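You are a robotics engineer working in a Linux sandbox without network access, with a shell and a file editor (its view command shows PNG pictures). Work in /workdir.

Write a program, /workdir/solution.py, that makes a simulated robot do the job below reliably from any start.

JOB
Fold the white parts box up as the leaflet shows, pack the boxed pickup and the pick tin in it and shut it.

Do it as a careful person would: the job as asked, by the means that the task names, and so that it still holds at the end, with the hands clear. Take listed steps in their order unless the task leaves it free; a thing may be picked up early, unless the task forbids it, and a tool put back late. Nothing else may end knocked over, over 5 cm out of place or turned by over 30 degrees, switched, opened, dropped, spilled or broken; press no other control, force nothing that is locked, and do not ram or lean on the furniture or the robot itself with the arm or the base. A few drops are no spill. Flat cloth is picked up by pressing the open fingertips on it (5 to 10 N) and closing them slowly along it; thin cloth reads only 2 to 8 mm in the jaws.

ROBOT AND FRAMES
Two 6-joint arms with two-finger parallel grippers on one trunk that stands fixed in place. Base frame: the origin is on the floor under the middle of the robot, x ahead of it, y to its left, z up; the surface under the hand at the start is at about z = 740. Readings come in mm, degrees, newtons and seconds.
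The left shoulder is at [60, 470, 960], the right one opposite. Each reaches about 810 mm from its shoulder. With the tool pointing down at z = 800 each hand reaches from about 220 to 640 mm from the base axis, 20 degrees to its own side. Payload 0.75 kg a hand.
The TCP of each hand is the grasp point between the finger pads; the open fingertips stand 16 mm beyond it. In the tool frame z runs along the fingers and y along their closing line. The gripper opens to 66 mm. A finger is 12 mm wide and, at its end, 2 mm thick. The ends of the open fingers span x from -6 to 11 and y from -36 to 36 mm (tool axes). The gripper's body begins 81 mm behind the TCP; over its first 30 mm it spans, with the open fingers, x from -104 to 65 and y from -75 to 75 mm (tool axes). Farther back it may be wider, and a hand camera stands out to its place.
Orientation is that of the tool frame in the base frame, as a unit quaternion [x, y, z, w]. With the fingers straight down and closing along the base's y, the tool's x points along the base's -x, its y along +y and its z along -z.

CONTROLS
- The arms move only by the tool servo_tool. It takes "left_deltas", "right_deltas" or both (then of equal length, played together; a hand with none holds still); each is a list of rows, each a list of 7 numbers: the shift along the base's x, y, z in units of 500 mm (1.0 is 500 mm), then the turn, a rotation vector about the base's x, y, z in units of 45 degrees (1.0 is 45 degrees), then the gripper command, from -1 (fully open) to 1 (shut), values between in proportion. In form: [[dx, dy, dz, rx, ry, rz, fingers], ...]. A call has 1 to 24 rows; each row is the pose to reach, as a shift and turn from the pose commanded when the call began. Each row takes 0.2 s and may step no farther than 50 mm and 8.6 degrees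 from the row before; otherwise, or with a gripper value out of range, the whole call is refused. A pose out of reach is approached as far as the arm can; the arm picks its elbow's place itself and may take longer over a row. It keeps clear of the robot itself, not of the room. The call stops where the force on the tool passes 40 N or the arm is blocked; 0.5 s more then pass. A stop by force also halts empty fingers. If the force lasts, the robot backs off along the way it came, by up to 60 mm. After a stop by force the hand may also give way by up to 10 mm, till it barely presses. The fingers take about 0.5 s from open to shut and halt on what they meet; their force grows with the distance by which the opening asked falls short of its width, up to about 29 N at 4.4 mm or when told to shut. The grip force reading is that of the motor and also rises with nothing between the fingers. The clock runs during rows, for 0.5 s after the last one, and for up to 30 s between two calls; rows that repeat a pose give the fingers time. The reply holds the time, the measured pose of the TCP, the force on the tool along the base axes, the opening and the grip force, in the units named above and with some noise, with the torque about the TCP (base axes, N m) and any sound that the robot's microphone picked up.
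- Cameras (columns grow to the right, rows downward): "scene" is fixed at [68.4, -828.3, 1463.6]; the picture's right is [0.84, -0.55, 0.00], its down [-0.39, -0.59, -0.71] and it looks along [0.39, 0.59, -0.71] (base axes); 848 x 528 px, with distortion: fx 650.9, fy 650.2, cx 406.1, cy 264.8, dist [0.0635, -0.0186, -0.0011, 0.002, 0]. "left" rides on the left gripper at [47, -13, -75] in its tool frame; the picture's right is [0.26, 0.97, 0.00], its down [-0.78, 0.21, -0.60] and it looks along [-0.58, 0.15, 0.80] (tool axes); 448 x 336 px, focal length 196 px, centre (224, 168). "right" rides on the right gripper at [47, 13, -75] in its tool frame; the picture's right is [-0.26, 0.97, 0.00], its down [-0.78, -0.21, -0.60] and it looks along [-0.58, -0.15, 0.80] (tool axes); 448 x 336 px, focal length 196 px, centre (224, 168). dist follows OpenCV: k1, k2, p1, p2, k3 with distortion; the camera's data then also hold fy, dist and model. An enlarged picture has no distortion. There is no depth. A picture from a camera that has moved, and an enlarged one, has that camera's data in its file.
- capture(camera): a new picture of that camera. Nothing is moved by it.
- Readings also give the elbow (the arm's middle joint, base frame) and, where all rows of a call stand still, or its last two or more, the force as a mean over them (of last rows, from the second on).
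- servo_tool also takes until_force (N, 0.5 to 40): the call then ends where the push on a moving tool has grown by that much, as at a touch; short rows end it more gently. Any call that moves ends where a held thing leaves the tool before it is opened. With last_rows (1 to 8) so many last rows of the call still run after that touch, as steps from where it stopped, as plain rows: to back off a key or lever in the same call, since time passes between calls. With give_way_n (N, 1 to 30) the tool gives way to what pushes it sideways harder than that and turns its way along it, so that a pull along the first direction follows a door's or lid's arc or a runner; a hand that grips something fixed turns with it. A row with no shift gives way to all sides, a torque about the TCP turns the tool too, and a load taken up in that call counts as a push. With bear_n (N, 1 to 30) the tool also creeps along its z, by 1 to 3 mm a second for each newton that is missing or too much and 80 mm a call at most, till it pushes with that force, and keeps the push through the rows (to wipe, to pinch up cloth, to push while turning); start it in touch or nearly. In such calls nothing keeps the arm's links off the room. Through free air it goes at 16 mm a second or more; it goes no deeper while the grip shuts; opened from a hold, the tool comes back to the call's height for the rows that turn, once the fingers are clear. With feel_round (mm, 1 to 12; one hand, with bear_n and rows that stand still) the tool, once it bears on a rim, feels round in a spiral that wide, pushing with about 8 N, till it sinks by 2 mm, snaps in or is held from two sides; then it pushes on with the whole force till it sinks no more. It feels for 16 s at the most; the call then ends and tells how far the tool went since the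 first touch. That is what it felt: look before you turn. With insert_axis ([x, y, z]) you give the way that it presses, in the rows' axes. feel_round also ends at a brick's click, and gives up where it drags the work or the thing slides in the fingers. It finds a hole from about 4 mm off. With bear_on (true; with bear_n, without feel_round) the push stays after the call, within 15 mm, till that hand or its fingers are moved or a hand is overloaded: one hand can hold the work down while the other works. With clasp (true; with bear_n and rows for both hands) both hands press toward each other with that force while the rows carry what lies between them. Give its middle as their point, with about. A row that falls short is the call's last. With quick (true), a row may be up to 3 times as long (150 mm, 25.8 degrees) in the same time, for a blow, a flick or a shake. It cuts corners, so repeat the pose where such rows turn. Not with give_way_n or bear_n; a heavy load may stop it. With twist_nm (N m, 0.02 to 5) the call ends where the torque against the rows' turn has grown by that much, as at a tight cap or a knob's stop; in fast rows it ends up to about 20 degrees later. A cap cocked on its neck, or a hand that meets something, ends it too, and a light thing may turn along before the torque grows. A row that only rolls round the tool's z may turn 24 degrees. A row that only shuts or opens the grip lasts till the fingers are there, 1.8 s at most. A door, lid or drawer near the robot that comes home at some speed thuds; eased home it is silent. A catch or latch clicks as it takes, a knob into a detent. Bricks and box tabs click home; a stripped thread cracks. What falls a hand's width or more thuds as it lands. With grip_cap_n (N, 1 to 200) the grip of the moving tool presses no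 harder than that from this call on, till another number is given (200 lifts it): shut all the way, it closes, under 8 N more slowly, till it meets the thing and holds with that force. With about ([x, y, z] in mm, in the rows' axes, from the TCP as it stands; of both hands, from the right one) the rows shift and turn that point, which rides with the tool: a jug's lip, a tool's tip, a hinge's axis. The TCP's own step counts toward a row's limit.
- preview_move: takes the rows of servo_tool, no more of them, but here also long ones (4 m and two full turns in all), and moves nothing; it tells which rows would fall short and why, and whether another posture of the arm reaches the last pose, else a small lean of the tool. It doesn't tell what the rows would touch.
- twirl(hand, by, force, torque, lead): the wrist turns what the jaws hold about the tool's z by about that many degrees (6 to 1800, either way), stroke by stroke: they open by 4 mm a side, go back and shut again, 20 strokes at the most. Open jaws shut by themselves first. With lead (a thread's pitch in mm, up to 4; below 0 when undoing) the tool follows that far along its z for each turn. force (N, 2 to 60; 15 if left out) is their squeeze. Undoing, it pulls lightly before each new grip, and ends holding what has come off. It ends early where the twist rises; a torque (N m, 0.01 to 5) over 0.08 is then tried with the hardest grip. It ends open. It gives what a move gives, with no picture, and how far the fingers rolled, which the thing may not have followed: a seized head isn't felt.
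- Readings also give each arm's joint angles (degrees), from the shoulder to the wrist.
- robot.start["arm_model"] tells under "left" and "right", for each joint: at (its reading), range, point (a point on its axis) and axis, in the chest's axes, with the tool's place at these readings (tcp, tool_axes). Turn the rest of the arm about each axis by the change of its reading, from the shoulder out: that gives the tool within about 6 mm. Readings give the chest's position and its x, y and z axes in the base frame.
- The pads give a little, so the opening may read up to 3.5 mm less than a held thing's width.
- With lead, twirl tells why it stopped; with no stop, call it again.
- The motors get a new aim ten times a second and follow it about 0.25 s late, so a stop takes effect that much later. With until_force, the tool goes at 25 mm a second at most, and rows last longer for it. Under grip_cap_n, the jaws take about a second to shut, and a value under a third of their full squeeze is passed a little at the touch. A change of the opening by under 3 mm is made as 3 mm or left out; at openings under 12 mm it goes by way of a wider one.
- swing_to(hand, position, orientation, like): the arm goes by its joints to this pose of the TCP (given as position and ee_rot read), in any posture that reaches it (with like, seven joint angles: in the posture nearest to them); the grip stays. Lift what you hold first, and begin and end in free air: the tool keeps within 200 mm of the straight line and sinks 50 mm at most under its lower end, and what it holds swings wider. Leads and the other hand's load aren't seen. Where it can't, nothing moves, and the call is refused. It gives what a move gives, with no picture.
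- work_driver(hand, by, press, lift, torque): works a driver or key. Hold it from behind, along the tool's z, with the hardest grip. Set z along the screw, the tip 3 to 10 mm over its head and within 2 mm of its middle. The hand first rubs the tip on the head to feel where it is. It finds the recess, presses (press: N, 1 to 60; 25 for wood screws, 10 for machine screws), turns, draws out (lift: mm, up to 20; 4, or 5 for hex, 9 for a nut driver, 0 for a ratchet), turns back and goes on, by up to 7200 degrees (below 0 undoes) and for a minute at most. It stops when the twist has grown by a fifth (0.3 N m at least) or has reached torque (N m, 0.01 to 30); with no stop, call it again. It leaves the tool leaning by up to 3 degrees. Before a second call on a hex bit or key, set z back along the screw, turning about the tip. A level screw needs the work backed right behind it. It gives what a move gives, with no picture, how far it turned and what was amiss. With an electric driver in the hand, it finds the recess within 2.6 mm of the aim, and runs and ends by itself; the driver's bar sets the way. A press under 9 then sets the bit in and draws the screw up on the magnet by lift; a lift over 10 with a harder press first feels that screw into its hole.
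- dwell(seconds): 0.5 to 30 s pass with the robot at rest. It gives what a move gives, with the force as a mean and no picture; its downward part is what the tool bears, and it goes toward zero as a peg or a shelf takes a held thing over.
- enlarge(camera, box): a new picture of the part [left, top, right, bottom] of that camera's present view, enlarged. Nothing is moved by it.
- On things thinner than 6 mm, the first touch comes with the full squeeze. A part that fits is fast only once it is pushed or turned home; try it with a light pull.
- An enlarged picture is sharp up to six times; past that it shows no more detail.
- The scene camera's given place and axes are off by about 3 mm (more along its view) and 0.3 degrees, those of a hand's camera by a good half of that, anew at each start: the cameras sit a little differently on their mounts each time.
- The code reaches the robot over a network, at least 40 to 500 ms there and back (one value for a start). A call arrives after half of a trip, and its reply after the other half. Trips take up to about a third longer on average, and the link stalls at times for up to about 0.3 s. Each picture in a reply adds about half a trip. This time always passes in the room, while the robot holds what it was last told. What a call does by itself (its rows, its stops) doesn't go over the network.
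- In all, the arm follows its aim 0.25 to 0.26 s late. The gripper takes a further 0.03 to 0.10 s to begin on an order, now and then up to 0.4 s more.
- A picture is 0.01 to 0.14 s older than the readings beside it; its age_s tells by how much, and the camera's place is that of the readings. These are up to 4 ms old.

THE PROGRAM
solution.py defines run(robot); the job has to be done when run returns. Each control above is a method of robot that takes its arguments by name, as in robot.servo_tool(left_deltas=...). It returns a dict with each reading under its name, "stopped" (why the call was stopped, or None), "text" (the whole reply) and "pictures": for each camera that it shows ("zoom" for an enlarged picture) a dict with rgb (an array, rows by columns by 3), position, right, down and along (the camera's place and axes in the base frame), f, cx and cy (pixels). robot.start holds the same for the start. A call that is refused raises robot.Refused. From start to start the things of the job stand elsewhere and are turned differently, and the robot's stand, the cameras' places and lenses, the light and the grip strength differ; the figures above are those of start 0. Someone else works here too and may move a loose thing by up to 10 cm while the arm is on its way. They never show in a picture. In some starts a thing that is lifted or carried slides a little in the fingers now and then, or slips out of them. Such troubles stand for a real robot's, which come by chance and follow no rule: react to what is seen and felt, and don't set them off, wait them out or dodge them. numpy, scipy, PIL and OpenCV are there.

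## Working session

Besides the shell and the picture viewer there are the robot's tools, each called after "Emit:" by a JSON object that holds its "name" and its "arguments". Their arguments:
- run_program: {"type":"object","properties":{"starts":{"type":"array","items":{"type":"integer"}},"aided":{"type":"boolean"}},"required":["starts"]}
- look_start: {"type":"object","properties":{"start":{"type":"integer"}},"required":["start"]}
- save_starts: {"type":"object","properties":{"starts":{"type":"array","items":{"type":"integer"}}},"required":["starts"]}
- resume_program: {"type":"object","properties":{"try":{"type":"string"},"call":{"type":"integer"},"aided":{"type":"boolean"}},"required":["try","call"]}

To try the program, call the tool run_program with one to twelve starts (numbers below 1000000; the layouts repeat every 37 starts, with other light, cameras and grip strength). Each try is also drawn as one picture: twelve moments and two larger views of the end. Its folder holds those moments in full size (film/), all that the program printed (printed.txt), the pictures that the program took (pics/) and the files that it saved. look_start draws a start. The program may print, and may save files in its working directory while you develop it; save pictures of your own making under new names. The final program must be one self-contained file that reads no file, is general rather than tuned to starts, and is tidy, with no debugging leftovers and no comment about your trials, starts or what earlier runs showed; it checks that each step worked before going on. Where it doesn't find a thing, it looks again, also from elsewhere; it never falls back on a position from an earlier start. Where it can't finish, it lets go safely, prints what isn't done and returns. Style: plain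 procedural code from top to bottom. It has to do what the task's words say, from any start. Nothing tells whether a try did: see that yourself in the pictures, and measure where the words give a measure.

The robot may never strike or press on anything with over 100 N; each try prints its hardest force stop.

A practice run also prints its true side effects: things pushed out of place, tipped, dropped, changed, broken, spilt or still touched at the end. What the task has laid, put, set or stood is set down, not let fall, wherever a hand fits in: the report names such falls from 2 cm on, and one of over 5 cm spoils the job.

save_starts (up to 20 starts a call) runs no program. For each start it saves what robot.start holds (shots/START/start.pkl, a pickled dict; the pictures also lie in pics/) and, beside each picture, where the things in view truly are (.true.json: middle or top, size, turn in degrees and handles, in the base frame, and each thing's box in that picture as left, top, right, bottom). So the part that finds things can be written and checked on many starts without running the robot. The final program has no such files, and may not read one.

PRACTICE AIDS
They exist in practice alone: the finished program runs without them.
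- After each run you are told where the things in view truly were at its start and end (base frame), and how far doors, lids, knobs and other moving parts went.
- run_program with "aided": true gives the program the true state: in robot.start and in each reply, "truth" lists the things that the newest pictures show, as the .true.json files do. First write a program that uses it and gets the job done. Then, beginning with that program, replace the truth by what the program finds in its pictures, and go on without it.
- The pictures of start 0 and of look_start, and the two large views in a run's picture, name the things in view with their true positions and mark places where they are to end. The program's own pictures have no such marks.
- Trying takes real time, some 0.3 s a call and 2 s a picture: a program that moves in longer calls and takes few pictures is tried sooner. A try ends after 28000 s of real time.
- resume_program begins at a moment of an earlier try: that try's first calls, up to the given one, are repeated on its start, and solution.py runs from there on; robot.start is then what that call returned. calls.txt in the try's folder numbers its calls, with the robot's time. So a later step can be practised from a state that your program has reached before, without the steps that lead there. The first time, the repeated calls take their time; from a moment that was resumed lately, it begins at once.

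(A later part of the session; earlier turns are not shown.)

```bash
cd /workdir; for s in 83 55 91; do echo == $s; grep -n -B7 -A9 FAILED runs/062_start$s/log.txt | cut -c1-200; done
```

```text
== 83
123-bite near side 61 r #219 tip=[-57.2 -15.6   2.9] miss=[-1.2 -0.6 -0.1] F=[ 2  2 19] w=66.0/1.2 | Sn=65 box=389,-98,-2 t0
124-done inset 30 r #221 tip=[-59.1 -15.1   5.5] miss=[-3.4 -0.1  2.8] F=[-9 -6 25] w=16.8/8.4 | Sn=143 Efn=-18 Ebn=-18
125-   STOP stopped in row 2 (right hand): the force on the tool passed its limit at 40 N (the readings are from after the stop); the commanded pose is now the measured one
126-  look55 s59/239 r35/64 s60/395 r65/123 Sn=89~2(76) Efn=4~5(-3) Ebn=0~2(-3) box=[397.5 -94.2  -0.8] off=[-23.5   0.8   2.2] BAD
127-  choose left margin 25 
128-  look56 NOFIT l18/108 Sn=89~2(76) Efn=4~5(-3) box=[397.5 -94.2  -0.8] off=[-23.5   0.8   2.2]
129-  look57 NOFIT s167/464 Sn=89~2(76) Efn=4~5(-3) box=[397.5 -94.2  -0.8] off=[-23.5   0.8   2.2]
130:FAILED the box is not where it was 
131-STEP raise_sides 1
132-  look58 s198/219 s411/428 Sf=71~0(72) Eff=-1~1(-1) Ebf=-2~1(-1) Sn=76~0(76) Efn=-3~1(-3) Ebn=-3~1(-3) Wn=3~1(0) box=[430.  -91.5  -2.1] off=[9.  3.5 0.9]
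133-  slide [430.  -91.5  -2.1] [392. -95.   0.] {'right': 25}
134-  look59 r82/92  box=[429.5 -92.5  -2.1] off=[8.5 2.5 0.9]
135-  slid r #238 tip=[-35.6 -21.7   5.6] miss=[ 4.9 -1.6  0.2] F=[ 0 -2  9] w=0.0/12.9 | Sn=76 Efn=-3 Ebn=-3 box=393,-98,-2 t0
136-  look60 s414/429  box=[401.6 -94.6  -1.4] off=[8.6 2.4 0.6]
137-  choose left margin 25 
138-  look61 l119/130  box=[401.8 -95.1  -1.3] off=[8.8 1.9 0.7]
139-  choose right margin 25 
== 55
319-  choose left margin 25 
320-  look99 NOFIT l49/143  box=[383.  -43.7  -2.2] off=[ 3.  10.3  1.8]
321-  look100 s232/282  box=[379.6 -51.7  -3.4] off=[-0.4  2.3  0.6]
322-lock tip=[25.2 88.3 10.6] lean=3.8 F=[ 1. -2.  2.] w=0.0/14.1 F=89.5 T=89.8 I=89.4 [377.0, -25.0, 742.0] 0
323-  choose left margin 25 
324-  look101 NOFIT l13/124 T=80~3(90) I=100~3(89) box=[379.6 -51.7  -3.4] off=[  3.6 -28.7  -4.4]
325-  look102 NOFIT s49/250 T=80~3(90) I=100~3(89) box=[379.6 -51.7  -3.4] off=[  3.6 -28.7  -4.4]
326:FAILED the box is not where it was 
327-STEP close_front 1
328-  look103 s197/385 s256/496 F=83~0(89) I=62~3(89) box=[376.3 -26.5   1.5] off=[ 0.3 -3.5  0.5]
329-  slide [376.3 -26.5   1.5] [392. -35.   0.] {'right': 25}
330-  look104 NOFIT r61/147 F=83~0(89) T=80~3(90) I=62~3(89) box=[376.3 -26.5   1.5] off=[ 0.3 -3.5  0.5]
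331-  look105 s241/390 F=83~1(89) T=80~3(90) I=62~3(89) box=[376.2 -20.8   1.6] off=[0.2 2.2 0.6] BAD
332-  slid r #551 tip=[  9.4 -24.6   6.2] miss=[-3.3 -0.4  0.8] F=[ 0  2 10] w=0.0/11.1 | Sn=91 Efn=90 Ebn=94 T=90 I=89 box=388,-31,1 t0
333-  look106 s347/496  box=[387.2 -29.3   1.3] off=[0.2 2.7 0.3]
334-  choose right margin 25 
335-  look107 r208/273 F=83~1(89) T=80~3(90) I=61~3(89) box=[386.2 -29.2   1.3] off=[-0.8  2.8  0.3] BAD
== 91
```

```bash
cd /workdir; grep -n -B8 -A12 "carry:" runs/062_start91/log.txt | cut -c1-220; grep -c STOP runs/062_*/log.txt; grep -h -B1 STOP runs/062_*/log.txt | grep -v "^--" | cut -c1-130 | head -70
```

```text
444-  see pickup l [(array([357.4,  -8.9,  91.6]), 0.3), (array([357.4,  -8.9,  91.6]), 0.3)] || [357.  -9. 753.  92.   0.]
445-  see tin s [(array([489.5, 218.9,  -3.8]), 0.4)] || [486. 217. 749.  53.   0.]
446-  look150 s394/431 T=88~2(93) box=[394.   -0.4   1.7] off=[ 1.   0.6 -0.3]
447-  carry tin (23.0, 12, array([489.5, 218.9, 280. , 740. ]), array([433.7,  10.8, 181.7, 743. ]))
448-  see tin l [(array([485.1, 217.6,  -0.1]), 0.2)] || [486. 217. 749.  53.   0.]
449-  see tin l [(array([485.4, 217.2,  -0.8]), 0.2)] || [486. 217. 749.  53.   0.]
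450-took tin l #806 tip=[ 98.9 216.6  14.3] miss=[1.2 1.7 1. ] F=[-1  3  3] w=48.2/19.2 | 
451-   STOP stopped in row 5 (left hand): the held thing left the tool; the commanded pose is now the measured one
452:  carry: the left hand was stopped on its way
453-  see tin s [(array([485.2, 216.7,   1.9]), 0.4)] || [482. 215. 749.  62.   0.]
454-  look154 s401/431 T=88~2(93) box=[393.9  -0.4   1.7] off=[ 0.9  0.6 -0.3]
455-  look155 s402/431 T=88~2(93) box=[393.9  -0.4   1.7] off=[ 0.9  0.6 -0.3]
456-  carry tin (23.0, 12, array([485.2, 216.7, 280. , 740. ]), array([433.6,  10.8, 181.7, 743. ]))
457-  see tin l [(array([480.9, 215.4,  -1.5]), 0.2)] || [482. 215. 749.  62.   0.]
458-  see tin l [(array([481.2, 215. ,  -3.6]), 0.2)] || [482. 215. 749.  62.   0.]
459-took tin l #822 tip=[ 95.  210.2  13.7] miss=[ 1.5 -2.5  0.4] F=[-5  3  0] w=48.2/19.2 | 
460-  look158 l139/161 T=88~2(93) I=91~2(87) box=[394.2  -0.1   1.6] off=[ 1.2  0.9 -0.4]
461-set l #828 tip=[41.9  9.  17.2] miss=[ 1.9 -1.   1.9] F=[-1  1  6] w=48.2/19.1 | 
462-  see tin l [(array([433.3,  11.3,  -3.8]), 0.2)] || [433.  11. 752. -37.   0.]
463-CHECKPOINT pack call 833
464-STEP shut 0
runs/062_start111/log.txt:3
runs/062_start42/log.txt:4
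runs/062_start45/log.txt:4
runs/062_start47/log.txt:0
runs/062_start50/log.txt:1
runs/062_start55/log.txt:6
runs/062_start56/log.txt:5
runs/062_start75/log.txt:1
runs/062_start83/log.txt:7
runs/062_start86/log.txt:0
runs/062_start88/log.txt:0
runs/062_start91/log.txt:3
bite near side 33 r #214 tip=[-69.8 -14.4   3.3] miss=[-0.1  0.6  0.3] F=[ 3  5 15] w=66.0/0.1 | Sn=34 box=399,-96,-2 t0
   STOP stopped in row 9 (right hand): the held thing left the tool; the commanded pose is now the measured one
    . l #451 tip=[ 4.5 43.6 27.2] miss=[ 4.5 -0.1  4. ] F=[-3  4  4] w=40.7/0.6 | Efn=92 T=94 I=38
   STOP stopped in row 3 (left hand): the held thing left the tool; the commanded pose is now the measured one
pinch -2 tip=[ 0.3 71.  15. ] lean=-2.4 F=[-1.  1.  4.] w=26.9/2.3 F=88.8 T=97.1 I=59.6 [395.0, -42.0, 741.0] 0
   STOP stopped in row 5 (left hand): the held thing left the tool; the commanded pose is now the measured one
done inset 25 r #199 tip=[ 66.6 -17.4   5.1] miss=[ 5.2 -2.4  2.5] F=[ 6  2 16] w=13.8/0.0 | Sf=133
   STOP stopped in row 1 (right hand): the held thing left the tool; the commanded pose is now the measured one
    . l #501 tip=[ 0.1 51.3 19.2] miss=[ 0.1 -0.5  2.8] F=[-4  6  5] w=30.4/3.6 | T=97 I=52
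   STOP stopped in row 4 (left hand): the held thing left the tool; the commanded pose is now the measured one
    . l #824 tip=[-1.  61.5 71.3] miss=[-1.  -4.7  1.4] F=[0 2 2] w=25.5/2.9 | L=79 P=111
   STOP stopped in row 2 (left hand): the held thing left the tool; the commanded pose is now the measured one
   STOP stopped in row 3 (left hand): the held thing left the tool; the commanded pose is now the measured one
done inset 26 r #247 tip=[-62.8 -15.2   5.3] miss=[-2.7 -0.2  2.5] F=[-11  -8  28] w=14.1/7.1 | Sn=141 Efn=-12 Ebn=-12
   STOP stopped in row 1 (right hand): the held thing left the tool; the commanded pose is now the measured one
    . l #529 tip=[ 3.1 41.9 25. ] miss=[ 3.1 -1.8  1.8] F=[-6  7  6] w=39.9/2.1 | Sf=89 T=86
   STOP stopped in row 3 (left hand): the held thing left the tool; the commanded pose is now the measured one
pinch -2 tip=[-1.8 68.6 13.9] lean=-2.5 F=[-0.  0.  2.] w=28.1/1.1 F=88.7 T=96.2 I=60.8 [383.0, -47.0, 741.0] 0
   STOP stopped in row 5 (left hand): the held thing left the tool; the commanded pose is now the measured one
    . l #861 tip=[-0.2 63.7 71. ] miss=[-0.2 -2.4  1.1] F=[1 1 2] w=26.2/2.1 | L=79 P=102
   STOP stopped in row 3 (left hand): the held thing left the tool; the commanded pose is now the measured one
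    . l #787 tip=[ 3.1 64.9 69. ] miss=[ 3.1 -1.2 -0.9] F=[1 3 3] w=27.8/0.7 | L=80 P=103
   STOP stopped in row 3 (left hand): the held thing left the tool; the commanded pose is now the measured one
bite far side 32 r #193 tip=[ 70.3 -16.2   4.1] miss=[ 0.3 -1.2  1.1] F=[-2  0 21] w=66.0/0.1 | 
   STOP stopped in row 9 (right hand): the held thing left the tool; the commanded pose is now the measured one
done inset 30 r #266 tip=[-59.4 -16.7   6.6] miss=[-2.8 -1.7  3.6] F=[-8 -4 29] w=15.5/10.0 | Sn=145 Efn=-17 Ebn=-17
   STOP stopped in row 1 (right hand): the held thing left the tool; the commanded pose is now the measured one
    . l #510 tip=[ 2.3 46.7 25.2] miss=[2.3 3.  1.9] F=[-5  8  4] w=39.3/2.9 | Sf=90 T=93
   STOP stopped in row 3 (left hand): the held thing left the tool; the commanded pose is now the measured one
bite far wing 32 r #631 tip=[  60.5 -221.3    4. ] miss=[0.9 0.7 1. ] F=[-4 -2 22] w=66.0/0.8 | 
   STOP stopped in row 11 (right hand): the held thing left the tool; the commanded pose is now the measured one
done inset 23 r #632 tip=[  62.7 -222.1    6.9] miss=[0. 0. 0.] F=[ 0  0 -1] w=40.1/0.0 | Wf=41 box=391,-30,-6 t0
   STOP stopped in row 1 (right hand): the held thing left the tool; the commanded pose is now the measured one
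    . l #873 tip=[ 0.9 64.5 72.6] miss=[ 0.9 -1.6  2.7] F=[0 2 3] w=26.0/1.7 | L=78
   STOP stopped in row 3 (left hand): the held thing left the tool; the commanded pose is now the measured one
  look41 r87/93  box=[379.6 -99.5  -2.7] off=[1.6 6.5 0.3]
   STOP stopped in row 3 (right hand): the force on the tool passed its limit at 40 N (the readings are from after the stop); the 
    . l #512 tip=[ 0.3 55.8 54.9] miss=[ 0.3  0.4 -3.1] F=[0 2 3] w=52.8/0.8 | F=85 T=68 I=34
   STOP stopped in row 3 (left hand): the held thing left the tool; the commanded pose is now the measured one
bite far wing 40 r #595 tip=[  56.8 -222.6    4.8] miss=[ 0.7 -0.6  1.8] F=[-4 -5 26] w=66.0/1.4 | Wf=31
   STOP stopped in row 9 (right hand): the held thing left the tool; the commanded pose is now the measured one
  look112 r78/84 T=89~1(94) I=90~1(85) Ebn=95~1(89) box=[388.4 -25.5  -6.3] off=[0.4 5.5 0.7] BAD
   STOP stopped in row 3 (right hand): the force on the tool passed its limit at 40 N (the readings are from after the stop); the 
    . l #837 tip=[ 0.8 63.2 70.3] miss=[ 0.8 -3.   0.5] F=[1 1 2] w=26.4/3.2 | L=79 P=112
   STOP stopped in row 3 (left hand): the held thing left the tool; the commanded pose is now the measured one
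    . l #927 tip=[ 1.  64.8 71.3] miss=[ 1.  -1.4  1.5] F=[2 1 3] w=27.2/2.0 | Ebf=92 Ebn=92 L=79
   STOP stopped in row 2 (left hand): the held thing left the tool; the commanded pose is now the measured one
bite far side 60 r #175 tip=[ 56.4 -15.1   3.5] miss=[-0.1 -0.1  0.5] F=[ 1  0 21] w=66.0/0.0 | 
   STOP stopped in row 9 (right hand): the held thing left the tool; the commanded pose is now the measured one
done inset 30 r #221 tip=[-59.1 -15.1   5.5] miss=[-3.4 -0.1  2.8] F=[-9 -6 25] w=16.8/8.4 | Sn=143 Efn=-18 Ebn=-18
   STOP stopped in row 2 (right hand): the force on the tool passed its limit at 40 N (the readings are from after the stop); the 
    . l #472 tip=[ 3.9 46.9 25.2] miss=[3.9 3.2 2. ] F=[-5  7  2] w=38.9/1.8 | Sf=89 T=91 I=44
   STOP stopped in row 3 (left hand): the held thing left the tool; the commanded pose is now the measured one
  look108 r75/108 T=90~1(95) I=90~1(84) Wf=36~2(31) box=[393.4 -29.3  -6.2] off=[8.4 2.7 0.8] BAD
   STOP stopped in row 4 (right hand): the force on the tool passed its limit at 40 N (the readings are from after the stop); the 
    . l #855 tip=[-0.2 61.3 82.1] miss=[-0.2 -2.8  3.4] F=[0 3 3] w=29.5/1.6 | B=86 L=73
   STOP stopped in row 3 (left hand): the held thing left the tool; the commanded pose is now the measured one
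    . l #857 tip=[-1.1 63.  72.1] miss=[0. 0. 0.] F=[ 2 -1  0] w=25.7/3.5 | Ebf=91 Ebn=92 L=78
   STOP stopped in row 3 (left hand): the held thing left the tool; the commanded pose is now the measured one
   STOP stopped in row 2 (left hand): the held thing left the tool; the commanded pose is now the measured one
   roll l #457 tip=[  0.2 134.1   4.8] miss=[0.2 3.8 0.4] F=[ 0  5 20] w=53.5/11.4 | I=18
   STOP stopped in row 6 (left hand): the force on the tool passed its limit at 40 N (the readings are from after the stop); the c
took tin l #806 tip=[ 98.9 216.6  14.3] miss=[1.2 1.7 1. ] F=[-1  3  3] w=48.2/19.2 | 
   STOP stopped in row 5 (left hand): the held thing left the tool; the commanded pose is now the measured one
    . l #888 tip=[-0.1 63.  72.2] miss=[-0.1 -3.2  2.3] F=[0 2 3] w=25.4/2.7 | L=79 P=107
   STOP stopped in row 3 (left hand): the held thing left the tool; the commanded pose is now the measured one
```

```bash
cd /workdir; cat src/c_room.py
```

```text
# ---------------------------------------------------------------- seeing the room

CELL = 3.
PLAN = np.stack(np.broadcast_arrays(np.arange(120, 780, CELL)[:, None], np.arange(-720, 600, CELL), BENCH), -1)


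def cells(points):
    """Row and column in the plan of the bench."""
    index = np.round((np.asarray(points)[..., :2] - PLAN[0, 0, :2]) / CELL).astype(int)
    return tuple(np.moveaxis(np.clip(index, 0, np.array(PLAN.shape[:2]) - 1), -1, 0))


def disc(radius):
    return cv2.getStructuringElement(cv2.MORPH_ELLIPSE, (2 * radius + 1,) * 2)


def from_above(picture, image):
    return sample(cv2.GaussianBlur(np.float32(image), (0, 0), .7), np.clip(project(picture, PLAN), -9, 9999))


def onto_bench(eye, points, level=BENCH):
    """Where the rays from an eye through some points meet a level."""
    return eye + (points - eye) * (eye[2] - level) / (eye[2] - points[..., 2:])


def search(picture):
    """Likely places (x, y, turn) of the blank, as it is now folded, anywhere on the bench. Directions are complex
    numbers here; squared, they match edges whichever side is the brighter."""
    slope = np.tensordot([1, 1j], np.gradient(cv2.GaussianBlur(from_above(picture, picture['grey']), (0, 0), 1)), 1)
    slope *= cv2.erode(from_above(picture, picture['free']), disc(1)) / np.maximum(np.abs(slope), .02)
    eye, _, frames = view_of(picture, MEAN)
    place, along, out, face = [column[outlined(eye, frames)] for column in edge_points(eye, frames)]
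    at, ahead, outside = [onto_bench(eye, place + step, 0) @ [1, 1j, 0] for step in (0, along, out)]
    normal = np.exp(1j * np.angle(1j * (ahead - at)))
    normal *= np.where(((outside - at) / normal).real > 0, -1, 1)
    spins, scores = np.arange(-180, 180, 2), []
    for spin in np.exp(1j * np.radians(spins)):
        index = tuple(np.clip(np.round(part(at * spin) / CELL).astype(int) + 130, 0, 260) for part in (np.real, np.imag))
        scores.append(0)
        for power, weight in ((1, face[:, 2] > .8), (2, 1)):
            pattern = np.zeros((261, 261), complex)
            np.add.at(pattern, index, weight * (normal * spin) ** power)
            scores[-1] += sum(cv2.filter2D(np.float32(part(slope ** power)), -1, np.float32(part(pattern)),
                                           borderType=cv2.BORDER_CONSTANT) for part in (np.real, np.imag))
    best, spins, found = np.max(scores, axis=0), spins[np.argmax(scores, axis=0)], []
    for _ in range(12):
        cell = np.unravel_index(best.argmax(), best.shape)
        found.append(np.r_[PLAN[cell][:2], spins[cell]])
        best[np.linalg.norm(PLAN - PLAN[cell], axis=2) < 14] = 0
    return found


def locate(picture, panels):
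    """Of the likely places of the blank in a picture, take the one that fits best; False if none fits well."""
    before, spread, fits = MEAN.copy(), COVARIANCE.copy(), []
    for place in search(picture):
        expect(PLACE, place, [30, 30, 5])
        x, _, shown, good = fit_edges(picture, MEAN, panels, 12)
        fits.append((good.sum() / (len(shown) + 20), x[PLACE]))
    share, place = max(fits, key=lambda fit: fit[0])
    log('  locate', picture['camera'], [(round(float(a), 2), b) for a, b in sorted(fits, key=lambda fit: -fit[0])[:3]])  # DEV
    MEAN[:], COVARIANCE[:] = before, spread
    if share > .55:
        expect(PLACE, place, [30, 30, 5])
    return share > .55


def covered_by(picture, bodies, margin):
    """The cells of the plan that some convex bodies (base frame) hide from a picture's camera."""
    mask = np.zeros(PLAN.shape[:2], np.uint8)
    for body in bodies:
        cv2.fillConvexPoly(mask, cv2.convexHull(np.int32(cells(onto_bench(camera_pose(picture)[0], body))[::-1]).T), 1)
    return cv2.dilate(mask, disc(int(margin / CELL))) > 0


def panel_corners():
    origin, axes = box_pose()
    return [origin + (np.c_[PANELS[name][3], np.zeros(len(PANELS[name][3]))] @ R.T + shift) @ axes.T
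            for name, (R, shift) in panel_frames(MEAN[3:17]).items()]


def distance_from(mask):
    """How far each cell of the plan is from a mask; less than nothing inside it."""
    outside, inside = [cv2.distanceTransform(np.uint8(part), cv2.DIST_L2, 5).clip(0, 333) for part in (~mask, mask)]
    return CELL * (outside - inside)


def map_room(picture):
    """Note the bench's front edge, how much bare bench each place has round it, and where the leaflet stands."""
    rgb, visible = from_above(picture, picture['rgb']), from_above(picture, picture['free']) > .99
    own = covered_by(picture, panel_corners() + [item_corners(item, PLACES[item]) for item in PLACES], 12)
    middle = (np.abs(PLAN[..., :2] - [440, -50]) < [110, 380]).all(2)
    rgb = (rgb + 5) / (np.median(rgb[middle & visible & ~own], axis=0) + 5)
    shade = rgb.mean(2)
    smooth = np.linalg.norm(np.gradient(np.log(cv2.GaussianBlur(shade, (0, 0), .8))), axis=0) < .035
    plain = cv2.morphologyEx(np.uint8(visible & smooth & (np.ptp(rgb, axis=2) < .12 * shade) & ~own), cv2.MORPH_OPEN, disc(2))
    count, labels = cv2.connectedComponents(plain, connectivity=4)
    patches = [labels == k for k in range(1, count)]
    patches = [patch for patch in patches if patch.sum() > 300 and .75 < np.median(shade[patch]) < 1.13]
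    bare = np.any([patch for patch in patches if PLAN[patch][:, 0].max() > 330 and PLAN[patch][:, 0].min() < 520], axis=0)
    NOW['edge'] = PLAN[np.argmax(bare.sum(1) > 25), 0, 0] - 2 * CELL
    NOW['room'] = distance_from(~(bare | own & (PLAN[..., 0] > NOW['edge'])))
    bright = np.uint8(~np.any(patches, axis=0) & ~own & (shade > .9) & (PLAN[..., 0] > 480))
    bright = cv2.morphologyEx(cv2.morphologyEx(bright, cv2.MORPH_CLOSE, disc(2)), cv2.MORPH_OPEN, disc(6))
    behind = np.zeros_like(bright)
    for outline in cv2.findContours(bright, cv2.RETR_EXTERNAL, cv2.CHAIN_APPROX_SIMPLE)[0]:
        if cv2.contourArea(outline) > 1000:
            cv2.fillConvexPoly(behind, cv2.convexHull(outline), 1)
    NOW['leaflet'] = distance_from(behind > 0)
    show_room(picture, bare, behind > 0)  # DEV


# ---------------------------------------------------------------- seeing the things to pack

ITEMS = {       # colour channel, height, width in the jaws, outline
    'pickup': (2, 21., 45., [(47.5 * a, 22.5 * b) for a in (1, -1) for b in (1, -1)]),
    'tin': (0, 19., 50., [(25 * cos(a), 25 * sin(a)) for a in range(0, 360, 12)])}
PLACES = {}     # x, y, turn and the height of what it stands on, base frame
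COMPASS = np.array([(cos(a), sin(a)) for a in range(0, 360, 8)])


def item_corners(item, place):
    _, height, _, outline = ITEMS[item]
    return np.array([(*at, z) for at in outline for z in (0, height)]) @ turn(0, 0, place[2]).T + place[[0, 1, 3]]


def coloured(picture, channel, least):
    """Mask of the pixels that are blue (2) or red (0) by at least some share, whatever the colour of the light."""
    rgb = cv2.GaussianBlur(np.float32(picture['rgb']), (0, 0), .7 if least > .1 else 1.2)
    light = np.median(rgb[picture['grey'] > .45], axis=0)
    rgb *= 128 / light
    own, green, other = rgb[..., channel], rgb[..., 1], rgb[..., 2 - channel]
    mask = (own - np.maximum(green, other) > 5 + least * own) & (green - other < (1.2 if channel else .45) * (own - green))
    return cv2.morphologyEx(np.uint8(mask), cv2.MORPH_CLOSE, disc(2))


def hulls_in(mask):
    """Convex outlines of a mask's larger patches, singly and in groups, since glare may split a thing."""
    patches = [patch for patch in cv2.findContours(mask, cv2.RETR_EXTERNAL, cv2.CHAIN_APPROX_NONE)[0] if cv2.contourArea(patch) > 25]
    patches = sorted(patches, key=cv2.contourArea, reverse=True)
    groups = [[patch] for patch in patches] + [group for count in (2, 3) for group in itertools.combinations(patches[:5], count)]
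    hulls = [(cv2.convexHull(np.vstack(group)), sum(map(cv2.contourArea, group))) for group in groups]
    return [np.float64(hull[:, 0]) for hull, area in hulls if 120 < cv2.contourArea(hull) < 6 * area]


def fit_item(picture, item, outline):
    """The place at which an item fills an outline of pixels, and the mean miss in mm; None if it cannot."""
    eye, R = camera_pose(picture)
    height = ITEMS[item][1]
    ray = R @ [*((outline.mean(0) - [picture['cx'], picture['cy']]) / picture['f']), 1]
    if ray[2] > -.2:
        return None
    middle = onto_bench(eye, eye + ray, BENCH + height)
    origin, axes = box_pose()
    level = BENCH + 2 * HALF_CARD * (np.abs((middle - origin) @ axes)[:2] < 80).all()
    scale = (middle - eye) @ R[:, 2] / picture['f']
    reach = outline @ COMPASS.T
    clear = sample(picture['open'], (outline[reach.argmax(0)] + 3 * COMPASS)[None])[0] > .99

    def misses(x):
        model = project(picture, item_corners(item, np.r_[x[:3], level])) @ COMPASS.T
        return np.r_[((model.max(0) + x[3] - reach.max(0)) * scale)[clear], 2 * x[3]]

    if clear.mean() < .55:
        return None
    fit = min((least_squares(misses, [*middle[:2], spin, 0], loss='soft_l1', max_nfev=25)
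               for spin in ((0, 60, 120) if item == 'pickup' else (0,))), key=lambda fit: fit.cost)
    return np.r_[fit.x[:3], level], np.abs(fit.fun).mean()


def see_item(picture, item):
    """Find an item in a picture, by ever paler colours till it fits well, and note its place."""
    fits = []
    for least in (.14, .08, .04, .01):
        if not any(miss < .8 for _, miss in fits):
            found = [fit_item(picture, item, hull) for hull in hulls_in(coloured(picture, ITEMS[item][0], least))]
            fits += [fit for fit in found if fit and fit[1] < 2.2 and fit[0][0] > NOW['edge'] + 10 and abs(fit[0][1]) < 450]
    fits.sort(key=lambda fit: fit[1])
    show_item(picture, item, fits[:2])  # DEV
    if fits:
        PLACES[item] = fits[0][0]
    return bool(fits)
```

```bash
cd /workdir; cat src/a_base.py; cat src/b_see.py
```

```text
import contextlib
import itertools

import cv2
import numpy as np
from scipy.optimize import least_squares
from scipy.spatial.transform import Rotation

HANDS = ('left', 'right')
UP = np.array([0., 0., 1.])
BENCH = 740.
NOW = {}    # the robot, its last readings and what is known about the room


class Failed(Exception):
    """A step did not work and cannot be made good."""


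def unit(v):
    v = np.asarray(v, float)
    return v / np.linalg.norm(v)


def turn(*degrees):
    """Rotation matrix of a rotation vector in degrees."""
    return cv2.Rodrigues(np.radians(np.array(degrees, float).ravel()))[0]


def turn_of(R):
    """Rotation vector of a rotation matrix, in degrees."""
    return Rotation.from_matrix(R).as_rotvec(degrees=True)


def sin(degrees):
    return np.sin(np.radians(degrees))


def cos(degrees):
    return np.cos(np.radians(degrees))


# ---------------------------------------------------------------- the arms' geometry

SHOULDER = {'left': np.array([60., 470, 960]), 'right': np.array([60., -470, 960])}
JOINT_LOW = np.array([-175., -104, 2, -175, -105, -175])
JOINT_HIGH = np.array([175., 70, 178, 175, 126, 175])
FLANGE = np.array([[0., 0, 1], [0, 1, 0], [-1, 0, 0]])
UPPER_ARM, FOREARM, HAND_LENGTH = np.array([60., 0, 300]), 300., 199.8


def forward(hand, q):
    """TCP position and axes at joint angles q, then each joint's axis and a point on it."""
    waist = turn(0, 0, q[0])
    fore = waist @ turn(0, q[1] + q[2] - 90, 0)
    rolled = fore @ turn(q[3], 0, 0)
    palm = rolled @ turn(0, q[4], 0)
    shoulder = SHOULDER[hand]
    elbow = shoulder + waist @ turn(0, q[1], 0) @ UPPER_ARM
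    wrist = elbow + FOREARM * fore[:, 0]
    axes = np.array([UP, waist[:, 1], waist[:, 1], fore[:, 0], rolled[:, 1], palm[:, 0]])
    points = np.array([shoulder, shoulder, elbow, wrist, wrist, wrist])
    return wrist + HAND_LENGTH * palm[:, 0], palm @ turn(q[5], 0, 0) @ FLANGE, axes, points


def inverse(hand, p, R):
    """Joint angles for a TCP pose, elbow up and wrist bent down; None if it is too far."""
    w = p - HAND_LENGTH * R[:, 2] - SHOULDER[hand]
    d, a = np.linalg.norm(w), np.linalg.norm(UPPER_ARM)
    if d >= a + FOREARM:
        return None
    rise = np.arcsin(w[2] / d)
    upper = rise + np.arccos((a * a + d * d - FOREARM ** 2) / (2 * a * d)) + np.arctan2(UPPER_ARM[0], UPPER_ARM[2])
    lower = rise - np.arccos((FOREARM ** 2 + d * d - a * a) / (2 * FOREARM * d))
    q = np.degrees([np.arctan2(w[1], w[0]), np.pi / 2 - upper, upper - lower])
    M = (turn(0, 0, q[0]) @ turn(0, q[1] + q[2] - 90, 0)).T @ R @ FLANGE.T
    wrist = [np.arctan2(M[1, 0], -M[2, 0]), np.arccos(np.clip(M[0, 0], -1, 1)), np.arctan2(M[0, 1], M[0, 2])]
    return np.r_[q, np.degrees(wrist)]


def read_pose(reply, hand):
    return np.array(reply[hand + '_position'], float), Rotation.from_quat(reply[hand + '_ee_rot']).as_matrix()


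# ---------------------------------------------------------------- the blank's geometry
# Box frame: origin on the bench under the floor's middle, u across the blank, v toward the
# front wall, z up. Panel: parent, point on the crease, its axis, outline, which edges are cut.

HALF_CARD = 1.5


def make_panels():
    panels = {'floor': (None, None, None, [(86.5, -81.6), (86.5, 81.6), (-86.5, 81.6), (-86.5, -81.6)], [])}
    for name, parent, v, half, cuts in (
            ('front', 'floor', 81.6, [(88, 81.6), (88, 132.5)], [0, 2]),
            ('top', 'front', 132.5, [(88, 132.5), (84, 139.5)], []),
            ('inner', 'top', 139.5, [(84, 139.5), (81, 189.3)], [0, 2]),
            ('back', 'floor', -81.6, [(87, -81.6), (87, -134)], [0, 2]),
            ('lid', 'back', -134, [(82.5, -134), (82.5, -287)], []),
            ('flap', 'lid', -287, [(77.7, -288.5), (66, -331.7)], [0, 1, 2])):
        panels[name] = (parent, (0, v), (np.sign(v), 0), half + [(-a, b) for a, b in half[::-1]], cuts)
    for side, s in (('far', 1), ('near', -1)):
        wall = [(86.5, -79), (138.2, -79), (138.2, 79), (86.5, 79)]
        ear = [(136.3, 79), (136.3, 118.7), (126.7, 138.6), (90, 138.6), (90, 79)]
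        wing = [(82.5, -139), (91, -142), (99, -148), (108, -157), (126.5, -188), (126.5, -265), (82.5, -281.5)]
        panels[side + ' side'] = ('floor', (s * 86.5, 0), (0, -s), [(s * u, v) for u, v in wall], [1])
        for end, e in (('front', 1), ('back', -1)):
            outline = [(s * u, e * v) for u, v in ear]
            panels[f'{side} {end} ear'] = (side + ' side', (0, e * 79), (e, 0), outline, [0, 1, 2, 3])
        panels[side + ' wing'] = ('lid', (s * 82.5, 0), (0, -s), [(s * u, v) for u, v in wing], range(6))
    return panels


PANELS = make_panels()
CREASES = list(PANELS)[1:]


def half_planes(outline):
    """Outward normals of a convex outline's sides, and their distances from the origin."""
    poly = np.array(outline, float)
    normal = (np.roll(poly, -1, 0) - poly)[:, ::-1] * [1, -1]
    normal *= (np.sign(((poly - poly.mean(0)) * normal).sum(1)) / np.linalg.norm(normal, axis=1))[:, None]
    return normal, (poly * normal).sum(1)


OUTLINES = {name: half_planes(panel[3]) for name, panel in PANELS.items()}


def make_edge_points():
    """Points along the flat blank's cut edges and creases: panel, the panel beyond, place, tangent, outward normal."""
    lines = [(name, name, poly[c], poly[(c + 1) % len(poly)]) for name, (_, _, _, poly, cuts) in PANELS.items() for c in cuts]
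    for s in (1, -1):
        lines += [('floor', 'floor', (s * 29.3, 73), (s * 66.3, 73)), ('inner', 'inner', (0, 189.3), (s * 30.3, 189.3)),
                  ('inner', 'inner', (s * 30.3, 192.3), (s * 64.3, 192.3)), ('inner', 'inner', (s * 64.3, 189.3), (s * 81, 189.3))]
    for name in CREASES:
        parent, point, axis, poly, _ = PANELS[name]
        ends = sorted(poly, key=lambda corner: abs(np.subtract(corner, point) @ axis[::-1]))[:2]
        lines += [(name, parent, *ends), (parent, name, *ends)]
    points = []
    for name, beyond, a, b in lines:
        a, b, inside = np.r_[a, 0.], np.r_[b, 0.], np.r_[np.mean(PANELS[name][3], 0), 0]
        length, along = np.linalg.norm(b - a), unit(b - a)
        out = np.cross(along, UP) * np.sign(np.cross(along, UP) @ (a - inside))
        for d in np.linspace(2.5, length - 2.5, max(2, int(length / 4))):
            points.append((name, beyond, a + d * along + .8 * out * (name != beyond), along, out))
    return [np.array(column) for column in zip(*points)]


EDGE_PANEL, EDGE_BEYOND, EDGE_PLACE, EDGE_ALONG, EDGE_OUT = make_edge_points()
EDGES_OF = {name: np.nonzero(EDGE_PANEL == name)[0] for name in PANELS}
EDGES_TO = {name: np.nonzero(EDGE_BEYOND == name)[0] for name in PANELS}
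EDGE_CUT = EDGE_PANEL == EDGE_BEYOND


def panel_frames(angles):
    """For each panel, the rotation and shift that take its flat places to the box frame."""
    frames = {'floor': (np.eye(3), HALF_CARD * UP)}
    for name, angle in zip(CREASES, angles):
        parent, point, axis, _, _ = PANELS[name]
        R, point = turn(axis[0] * angle, axis[1] * angle, 0), np.r_[point, 0]
        above, shift = frames[parent]
        frames[name] = (above @ R, shift + above @ (point - R @ point))
    return frames


# ---------------------------------------------------------------- seeing the blank
# One Kalman filter holds the blank's place, its creases, each arm's joint and camera errors and
# the scene camera's error. Pictures correct it through the blank's cut edges.

PLACE = np.arange(3)
FOLD = {name: 3 + i for i, name in enumerate(CREASES)}
ERRORS = {'left': np.arange(17, 29), 'right': np.arange(29, 41), 'scene': np.arange(41, 47)}
JITTER = np.arange(47, 53)
ARM_SPREAD = [1.2, .5, .5, 3, 3, 3] + [2] * 3 + [.2] * 3
MEAN = np.zeros(53)
COVARIANCE = np.diag(np.square([30, 30, 5] + [.05] * 14 + ARM_SPREAD * 2 + [4] * 3 + [.3] * 3 + [1] * 6))


def expect(index, value, spread):
    """Forget what was known about some of the filter's values."""
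    index = np.atleast_1d(index)
    if value is not None:
        MEAN[index] = value
    COVARIANCE[index, :] = COVARIANCE[:, index] = 0
    COVARIANCE[index, index] = np.square(spread)


def angle(crease):
    return MEAN[FOLD[crease]]


def doubt(crease):
    return np.sqrt(COVARIANCE[FOLD[crease], FOLD[crease]])


def frames_with(**folds):
    """The panels' frames with some creases at other angles than now."""
    return panel_frames([folds.get(crease, angle(crease)) for crease in CREASES])


def box_pose(x=MEAN):
    return np.array([x[0], x[1], BENCH]), turn(0, 0, x[2])


def in_box(points):
    origin, axes = box_pose()
    return (np.asarray(points, float) - origin) @ axes


def camera_axes(picture):
    return np.array(picture['position'], float), np.array([picture[k] for k in ('right', 'down', 'along')], float).T


def camera_pose(picture, x=MEAN):
    """True place and axes of a picture's camera, in the base frame."""
    camera = picture['camera']
    error = x[ERRORS[camera]]
    if camera == 'scene':
        eye, R = camera_axes(picture)
        return eye + error[:3], turn(error[3:]) @ R
    p, R = forward(camera, picture['joints'] + error[:6])[:2]
    place, axes = NOW['mount'][camera]
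    return p + R @ (place + error[6:9]), R @ turn(error[9:]) @ axes


def pixels(picture, seen):
    """Pixels of points given in the camera's axes."""
    depth = np.maximum(seen[..., 2], 1e-3)
    x, y = seen[..., 0] / depth, seen[..., 1] / depth
    if picture.get('dist') is not None:
        k1, k2, p1, p2, k3 = picture['dist']
        r2 = np.minimum(x * x + y * y, 2)
        gain = 1 + r2 * (k1 + r2 * (k2 + r2 * k3))
        x, y = x * gain + 2 * p1 * x * y + p2 * (r2 + 2 * x * x), y * gain + p1 * (r2 + 2 * y * y) + 2 * p2 * x * y
    return np.stack([picture['cx'] - .5 + picture['f'] * x,
                     picture['cy'] - .5 + picture.get('fy', picture['f']) * y], -1)


def project(picture, points):
    eye, R = camera_pose(picture)
    return pixels(picture, (points - eye) @ R)


def sample(image, xy):
    xy = np.asarray(xy, np.float32)
    rows = xy.reshape(-1, xy.shape[-2], 2)
    return cv2.remap(image, rows[..., 0], rows[..., 1], cv2.INTER_LINEAR).reshape(xy.shape[:-1] + image.shape[2:])


def behind_robot(picture):
    """Mask of the pixels that the arms cover, by their joint angles."""
    mask, (eye, R) = np.zeros(picture['grey'].shape, np.uint8), camera_pose(picture)
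    ball = np.array([unit(way) for way in itertools.product((-1, 0, 1), repeat=3) if any(way)])
    for hand in HANDS:
        middles, radii = arm_balls(hand, picture['camera'] == hand)
        for seen in (middles[:, None] + radii[:, None, None] * ball - eye) @ R:
            if (seen[:, 2] > .2 * np.linalg.norm(seen, axis=1)).all():
                cv2.fillConvexPoly(mask, cv2.convexHull(np.int32(pixels(picture, seen))), 1)
    return mask


def prepare(picture, camera):
    """Add the joint readings, a grey image and masks of what the dark robot leaves free."""
    picture = dict(picture, camera=camera)
    if camera != 'scene':
        (eye, R), (place, axes) = camera_axes(picture), NOW['mount'][camera]
        picture['joints'] = inverse(camera, eye - R @ axes.T @ place, R @ axes.T)
    rgb = np.asarray(picture['rgb'], np.float32)
    white = np.percentile(rgb.min(2), 95)
    picture['grey'] = cv2.GaussianBlur(rgb.min(2), (0, 0), .7) / white
    dark = cv2.morphologyEx(np.uint8(rgb.max(2) < .3 * white), cv2.MORPH_OPEN, np.ones((9, 9), np.uint8))
    dark |= behind_robot(picture) & (cv2.blur(rgb.max(2), (5, 5)) < .5 * white)
    for name, size in (('free', 9), ('open', 1)):
        picture[name] = np.pad(1 - np.float32(cv2.dilate(dark, np.ones((size, size), np.uint8)))[2:-2, 2:-2], 2)
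    return picture


def photo(camera, middle=None, half=0):
    """A picture; of the scene camera, enlarged round a point if one is given."""
    if middle is None:
        reply = NOW['robot'].capture(camera=camera)
        note(reply)  # DEV
        return prepare(reply['pictures'][camera], camera)
    corners = project(NOW['overview'], middle + half * np.array([(a, b, 0) for a in (-1, 1) for b in (-1, 1)]))
    centre, size = corners.mean(0), np.array(NOW['overview']['grey'].shape[::-1])
    extent = size * min(1, (np.ptp(corners, axis=0) / size).max())
    corner = np.clip(centre - extent / 2, 0, size - extent)
    reply = NOW['robot'].enlarge(camera='scene', box=[int(v) for v in np.r_[corner, corner + extent]])
    note(reply)  # DEV
    return prepare(reply['pictures']['zoom'], 'scene')


def view_of(picture, x):
    """The camera's place and axes in the box frame, and the panels' frames, by the values x."""
    (eye, R), (origin, axes) = camera_pose(picture, x), box_pose(x)
    return (eye - origin) @ axes + x[JITTER[:3]], turn(x[JITTER[3:]]) @ axes.T @ R, panel_frames(x[3:17])


def edge_points(eye, frames):
    """The edge points on the faces that look at the eye, with tangent, outward and face normal."""
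    place, along, out, face = np.zeros((4,) + EDGE_PLACE.shape)
    for name, (R, shift) in frames.items():
        own = EDGES_OF[name]
        place[own], face[own] = EDGE_PLACE[own] @ R.T + shift, R[:, 2]
        along[own], out[own] = EDGE_ALONG[own] @ R.T, EDGE_OUT[own] @ R.T
    face *= np.sign(((eye - place) * face).sum(1))[:, None]
    return place + HALF_CARD * face, along, out, face


def outlined(eye, frames):
    """The numbers of the edge points that stand out from an eye: cut edges and far-folded creases that nothing hides."""
    place, _, out, face = edge_points(eye, frames)
    beyond, inner = np.zeros((2,) + place.shape)
    for name, (R, _) in frames.items():
        beyond[EDGES_TO[name]] = inner[EDGES_OF[name]] = R[:, 2]
    corner = ((face * inner).sum(1) < 0) & ((beyond * inner).sum(1) < .4) & (((eye - place) * beyond).sum(1) > 0)
    shown = np.nonzero(EDGE_CUT | corner)[0]
    for name, (R, shift) in frames.items():
        a, e = (place[shown] - shift) @ R, (eye - shift) @ R
        part = a[:, 2] / (a[:, 2] - e[2] + 1e-9)
        normal, distance = OUTLINES[name]
        outside = ((a[:, :2] + part[:, None] * (e - a)[:, :2]) @ normal.T - distance).max(1)
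        shown = shown[(part <= 0) | (part >= 1) | (outside > 2.5) | (EDGE_PANEL[shown] == name) | (EDGE_BEYOND[shown] == name)]
    return shown


def edges_in_view(picture, x, panels):
    """Of some panels' edge points that should show: the numbers, pixels and outward image normals,
    how wide the cut looks beside each, and whether its face looks up into the light."""
    eye, R, frames = view_of(picture, x)
    shown = outlined(eye, frames)
    shown = shown[np.isin(EDGE_PANEL[shown], panels)]
    place, along, out, face = [column[shown] for column in edge_points(eye, frames)]
    seen = (place - eye) @ R
    at, distance = pixels(picture, seen), np.linalg.norm(seen, axis=1)
    normal = (pixels(picture, seen + along @ R) - at)[:, ::-1] * [1, -1]
    cut_shows = ((eye - place) * out).sum(1) > .2 * distance
    normal *= np.sign((normal * (pixels(picture, seen + (out - cut_shows[:, None] * face) @ R) - at)).sum(1))[:, None]
    normal /= np.linalg.norm(normal, axis=1)[:, None] + 1e-9
    width = ((pixels(picture, seen - 2 * HALF_CARD * face @ R) - at) * normal).sum(1).clip(0, 12) * EDGE_CUT[shown]
    facing = cut_shows & EDGE_CUT[shown] | (((eye - place) * face).sum(1) > np.where(EDGE_CUT[shown], .06, .2) * distance)
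    free = sample(picture['free'], np.clip(np.vstack([at, (0, 0)]), -9, 9999)[None])[0, :-1] > .99
    return [column[(seen[:, 2] > 15) & facing & free] for column in (shown, at, normal, width, face[:, 2] > .8)]


def contrast(picture, edges, offsets):
    """How much an edge shows at some offsets along each point's normal. The grey falls from a face
    to its cut; beyond the cut of a shaded face it may rise again."""
    _, at, normal, width, lit = edges
    along = normal[:, None, ::-1] * [1, -1]

    def fall(line):
        inside, outside = [sum(sample(picture['grey'], line + s * normal[:, None] + k * along) for k in (-1, 0, 1)) / 3
                           for s in (-1, 1)]
        return (inside - outside) * (sample(picture['free'], line) > .99), inside

    line = at[:, None] + np.asarray(offsets)[:, None] * normal[:, None]
    (drop, inside), (beyond, _) = fall(line), fall(line + width[:, None, None] * normal[:, None])
    return np.where(lit[:, None], drop * (inside > .45), drop.clip(0) - beyond.clip(None, 0))


def match(picture, edges, reach):
    """Offset of the nearest clear edge along each normal, and whether there is one."""
    offsets = np.arange(-reach - .5, reach + .6, .5)
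    shows = contrast(picture, edges, offsets)
    before, middle, after = shows[:, :-2], shows[:, 1:-1], shows[:, 2:]
    peak = (middle >= before) & (middle > after) & (middle > .045) & (before > 0) & (after > 0)
    score = peak * np.minimum(middle, .15) * np.exp(-.7 * (offsets[1:-1] / reach) ** 2)
    best = np.arange(len(shows)), score.argmax(1)
    shift = .25 * (before - after)[best] / np.minimum((before - 2 * middle + after)[best], -1e-6)
    return offsets[1:-1][best[1]] + shift, score[best] > 0


def fit_edges(picture, start, panels, reach):
    """Iterated Kalman update from the values start; gives values, covariance and what matched."""
    used = np.r_[PLACE, 3:17, ERRORS[picture['camera']], JITTER]
    prior = np.linalg.inv(COVARIANCE)
    x = start.copy()
    for reach in [r for r in (18, 12, 8, 5, 3, 2) if r <= reach]:
        edges = edges_in_view(picture, x, panels)
        shown, at, normal = edges[:3]
        if len(shown) < 10:
            return start, COVARIANCE.copy(), shown, np.zeros(len(shown), bool)
        offset, found = match(picture, edges, reach)
        J = np.zeros((len(shown), len(x)))
        for i in used:
            eye, R, frames = view_of(picture, x + .05 * np.eye(len(x))[i])
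            J[:, i] = ((pixels(picture, (edge_points(eye, frames)[0][shown] - eye) @ R) - at) * normal).sum(1) / .05
        step, scale = np.zeros(len(x)), max(reach / 4, .5)
        for _ in range(8):
            weight = found / (1 + ((offset - J @ step) / scale) ** 2) ** 2 / (4 * scale ** 2)
            covariance = np.linalg.inv(prior + J.T @ (J * weight[:, None]))
            step = covariance @ (J.T @ (weight * offset) - prior @ (x - MEAN))
        x += step
        good = found & (np.abs(offset - J @ step) < 1.2)
    return x, covariance, shown, good


def support(picture, x, panels, width):
    """By how much the edge points of some panels that lie near an edge outweigh those that do not."""
    edges, offsets = edges_in_view(picture, x, panels), np.arange(-width, width + 1.)
    near = (contrast(picture, edges, offsets) if len(edges[0]) else np.zeros((0, len(offsets)))).clip(0, .15)
    return ((near * (1 - .3 * (offsets / width) ** 2)).max(1) - .05).sum()


def scan(pictures, panels, choices, width):
    """The filter's values with all combinations of some choices (index: values), the best supported first."""
    tries = [MEAN.copy() for _ in itertools.product(*choices.values())]
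    for x, values in zip(tries, itertools.product(*choices.values())):
        x[list(choices)] = values
    return sorted(tries, key=lambda x: .01 * np.abs(x - MEAN).sum() - sum(support(p, x, panels, width) for p in pictures))


def update(picture, panels, moved):
    """Correct the filter by some panels in a picture; False, with nothing changed, if they do not fit it."""
    camera, starts = picture['camera'], [MEAN]
    expect(JITTER, 0, [.3] * 3 + [.02] * 3 if camera == 'scene' else [.4] * 3 + [.12] * 3)
    wrist = ERRORS[camera][3:6]
    if camera != 'scene' and COVARIANCE[wrist[0], wrist[0]] > 2:
        starts = scan([picture], panels, dict(zip(wrist, [range(-8, 9, 2)] * 2 + [(-5, 0, 5)])), 5)[:4]
    elif moved > 3:
        steps = np.arange(-round(moved / 2.5), round(moved / 2.5) + 1) * 5.
        starts += scan([picture], panels, {0: MEAN[0] + steps, 1: MEAN[1] + steps}, 4)[:2]
    x, covariance, shown, good = max((fit_edges(picture, start, panels, 12 if moved else 5) for start in starts),
                                     key=lambda fit: fit[3].sum())
    show_fit(picture, x, shown, good, moved)  # DEV
    fits = good.sum() >= max(30, .45 * len(shown))
    if fits:
        MEAN[:], COVARIANCE[:] = x, covariance
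    return fits


def carried_by(crease):
    """A crease's panel and all panels that hang on it."""
    return [crease] + [name for child in CREASES if PANELS[child][0] == crease for name in carried_by(child)]


def sure_panels(unsure):
    return [name for name in PANELS if not any(name in carried_by(crease) for crease in unsure)]


def look(pictures, moved=1., unsure=None):
    """Correct the filter by some pictures; False if the blank fits none of them.
    The blank may have moved by some mm, and unsure gives the least and most that some creases may be at."""
    unsure = unsure or {}
    keep_look(pictures, moved, unsure)  # DEV
    drift = np.r_[moved, moved, moved / 3, [.4] * 14, ([.03] * 6 + [0] * 6) * 2, [0] * 12]
    COVARIANCE[:] += np.diag(np.square(drift))
    fits = False
    for picture in pictures:
        fits |= update(picture, sure_panels(unsure), min(moved, 3) if fits else moved)
    if fits and unsure:
        for crease in sorted(unsure, key=CREASES.index):
            below = [other for other in carried_by(crease)[1:] if other in unsure]
            own = [name for name in carried_by(crease) if 'side' not in crease or name not in below]
            if below and 'side' not in crease:
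                pair = {FOLD[name]: np.arange(unsure[name][0], unsure[name][1] + 1, 4.) for name in (crease, below[0])}
                MEAN[:] = scan(pictures, own, pair, 4)[0]
            x = scan(pictures, own, {FOLD[crease]: np.arange(unsure[crease][0], unsure[crease][1] + 1, 2.)}, 3)[0]
            expect(FOLD[crease], x[FOLD[crease]], 5)
        for picture in pictures:
            update(picture, list(PANELS), 0)
    done_look(fits, unsure)  # DEV
    return fits
```

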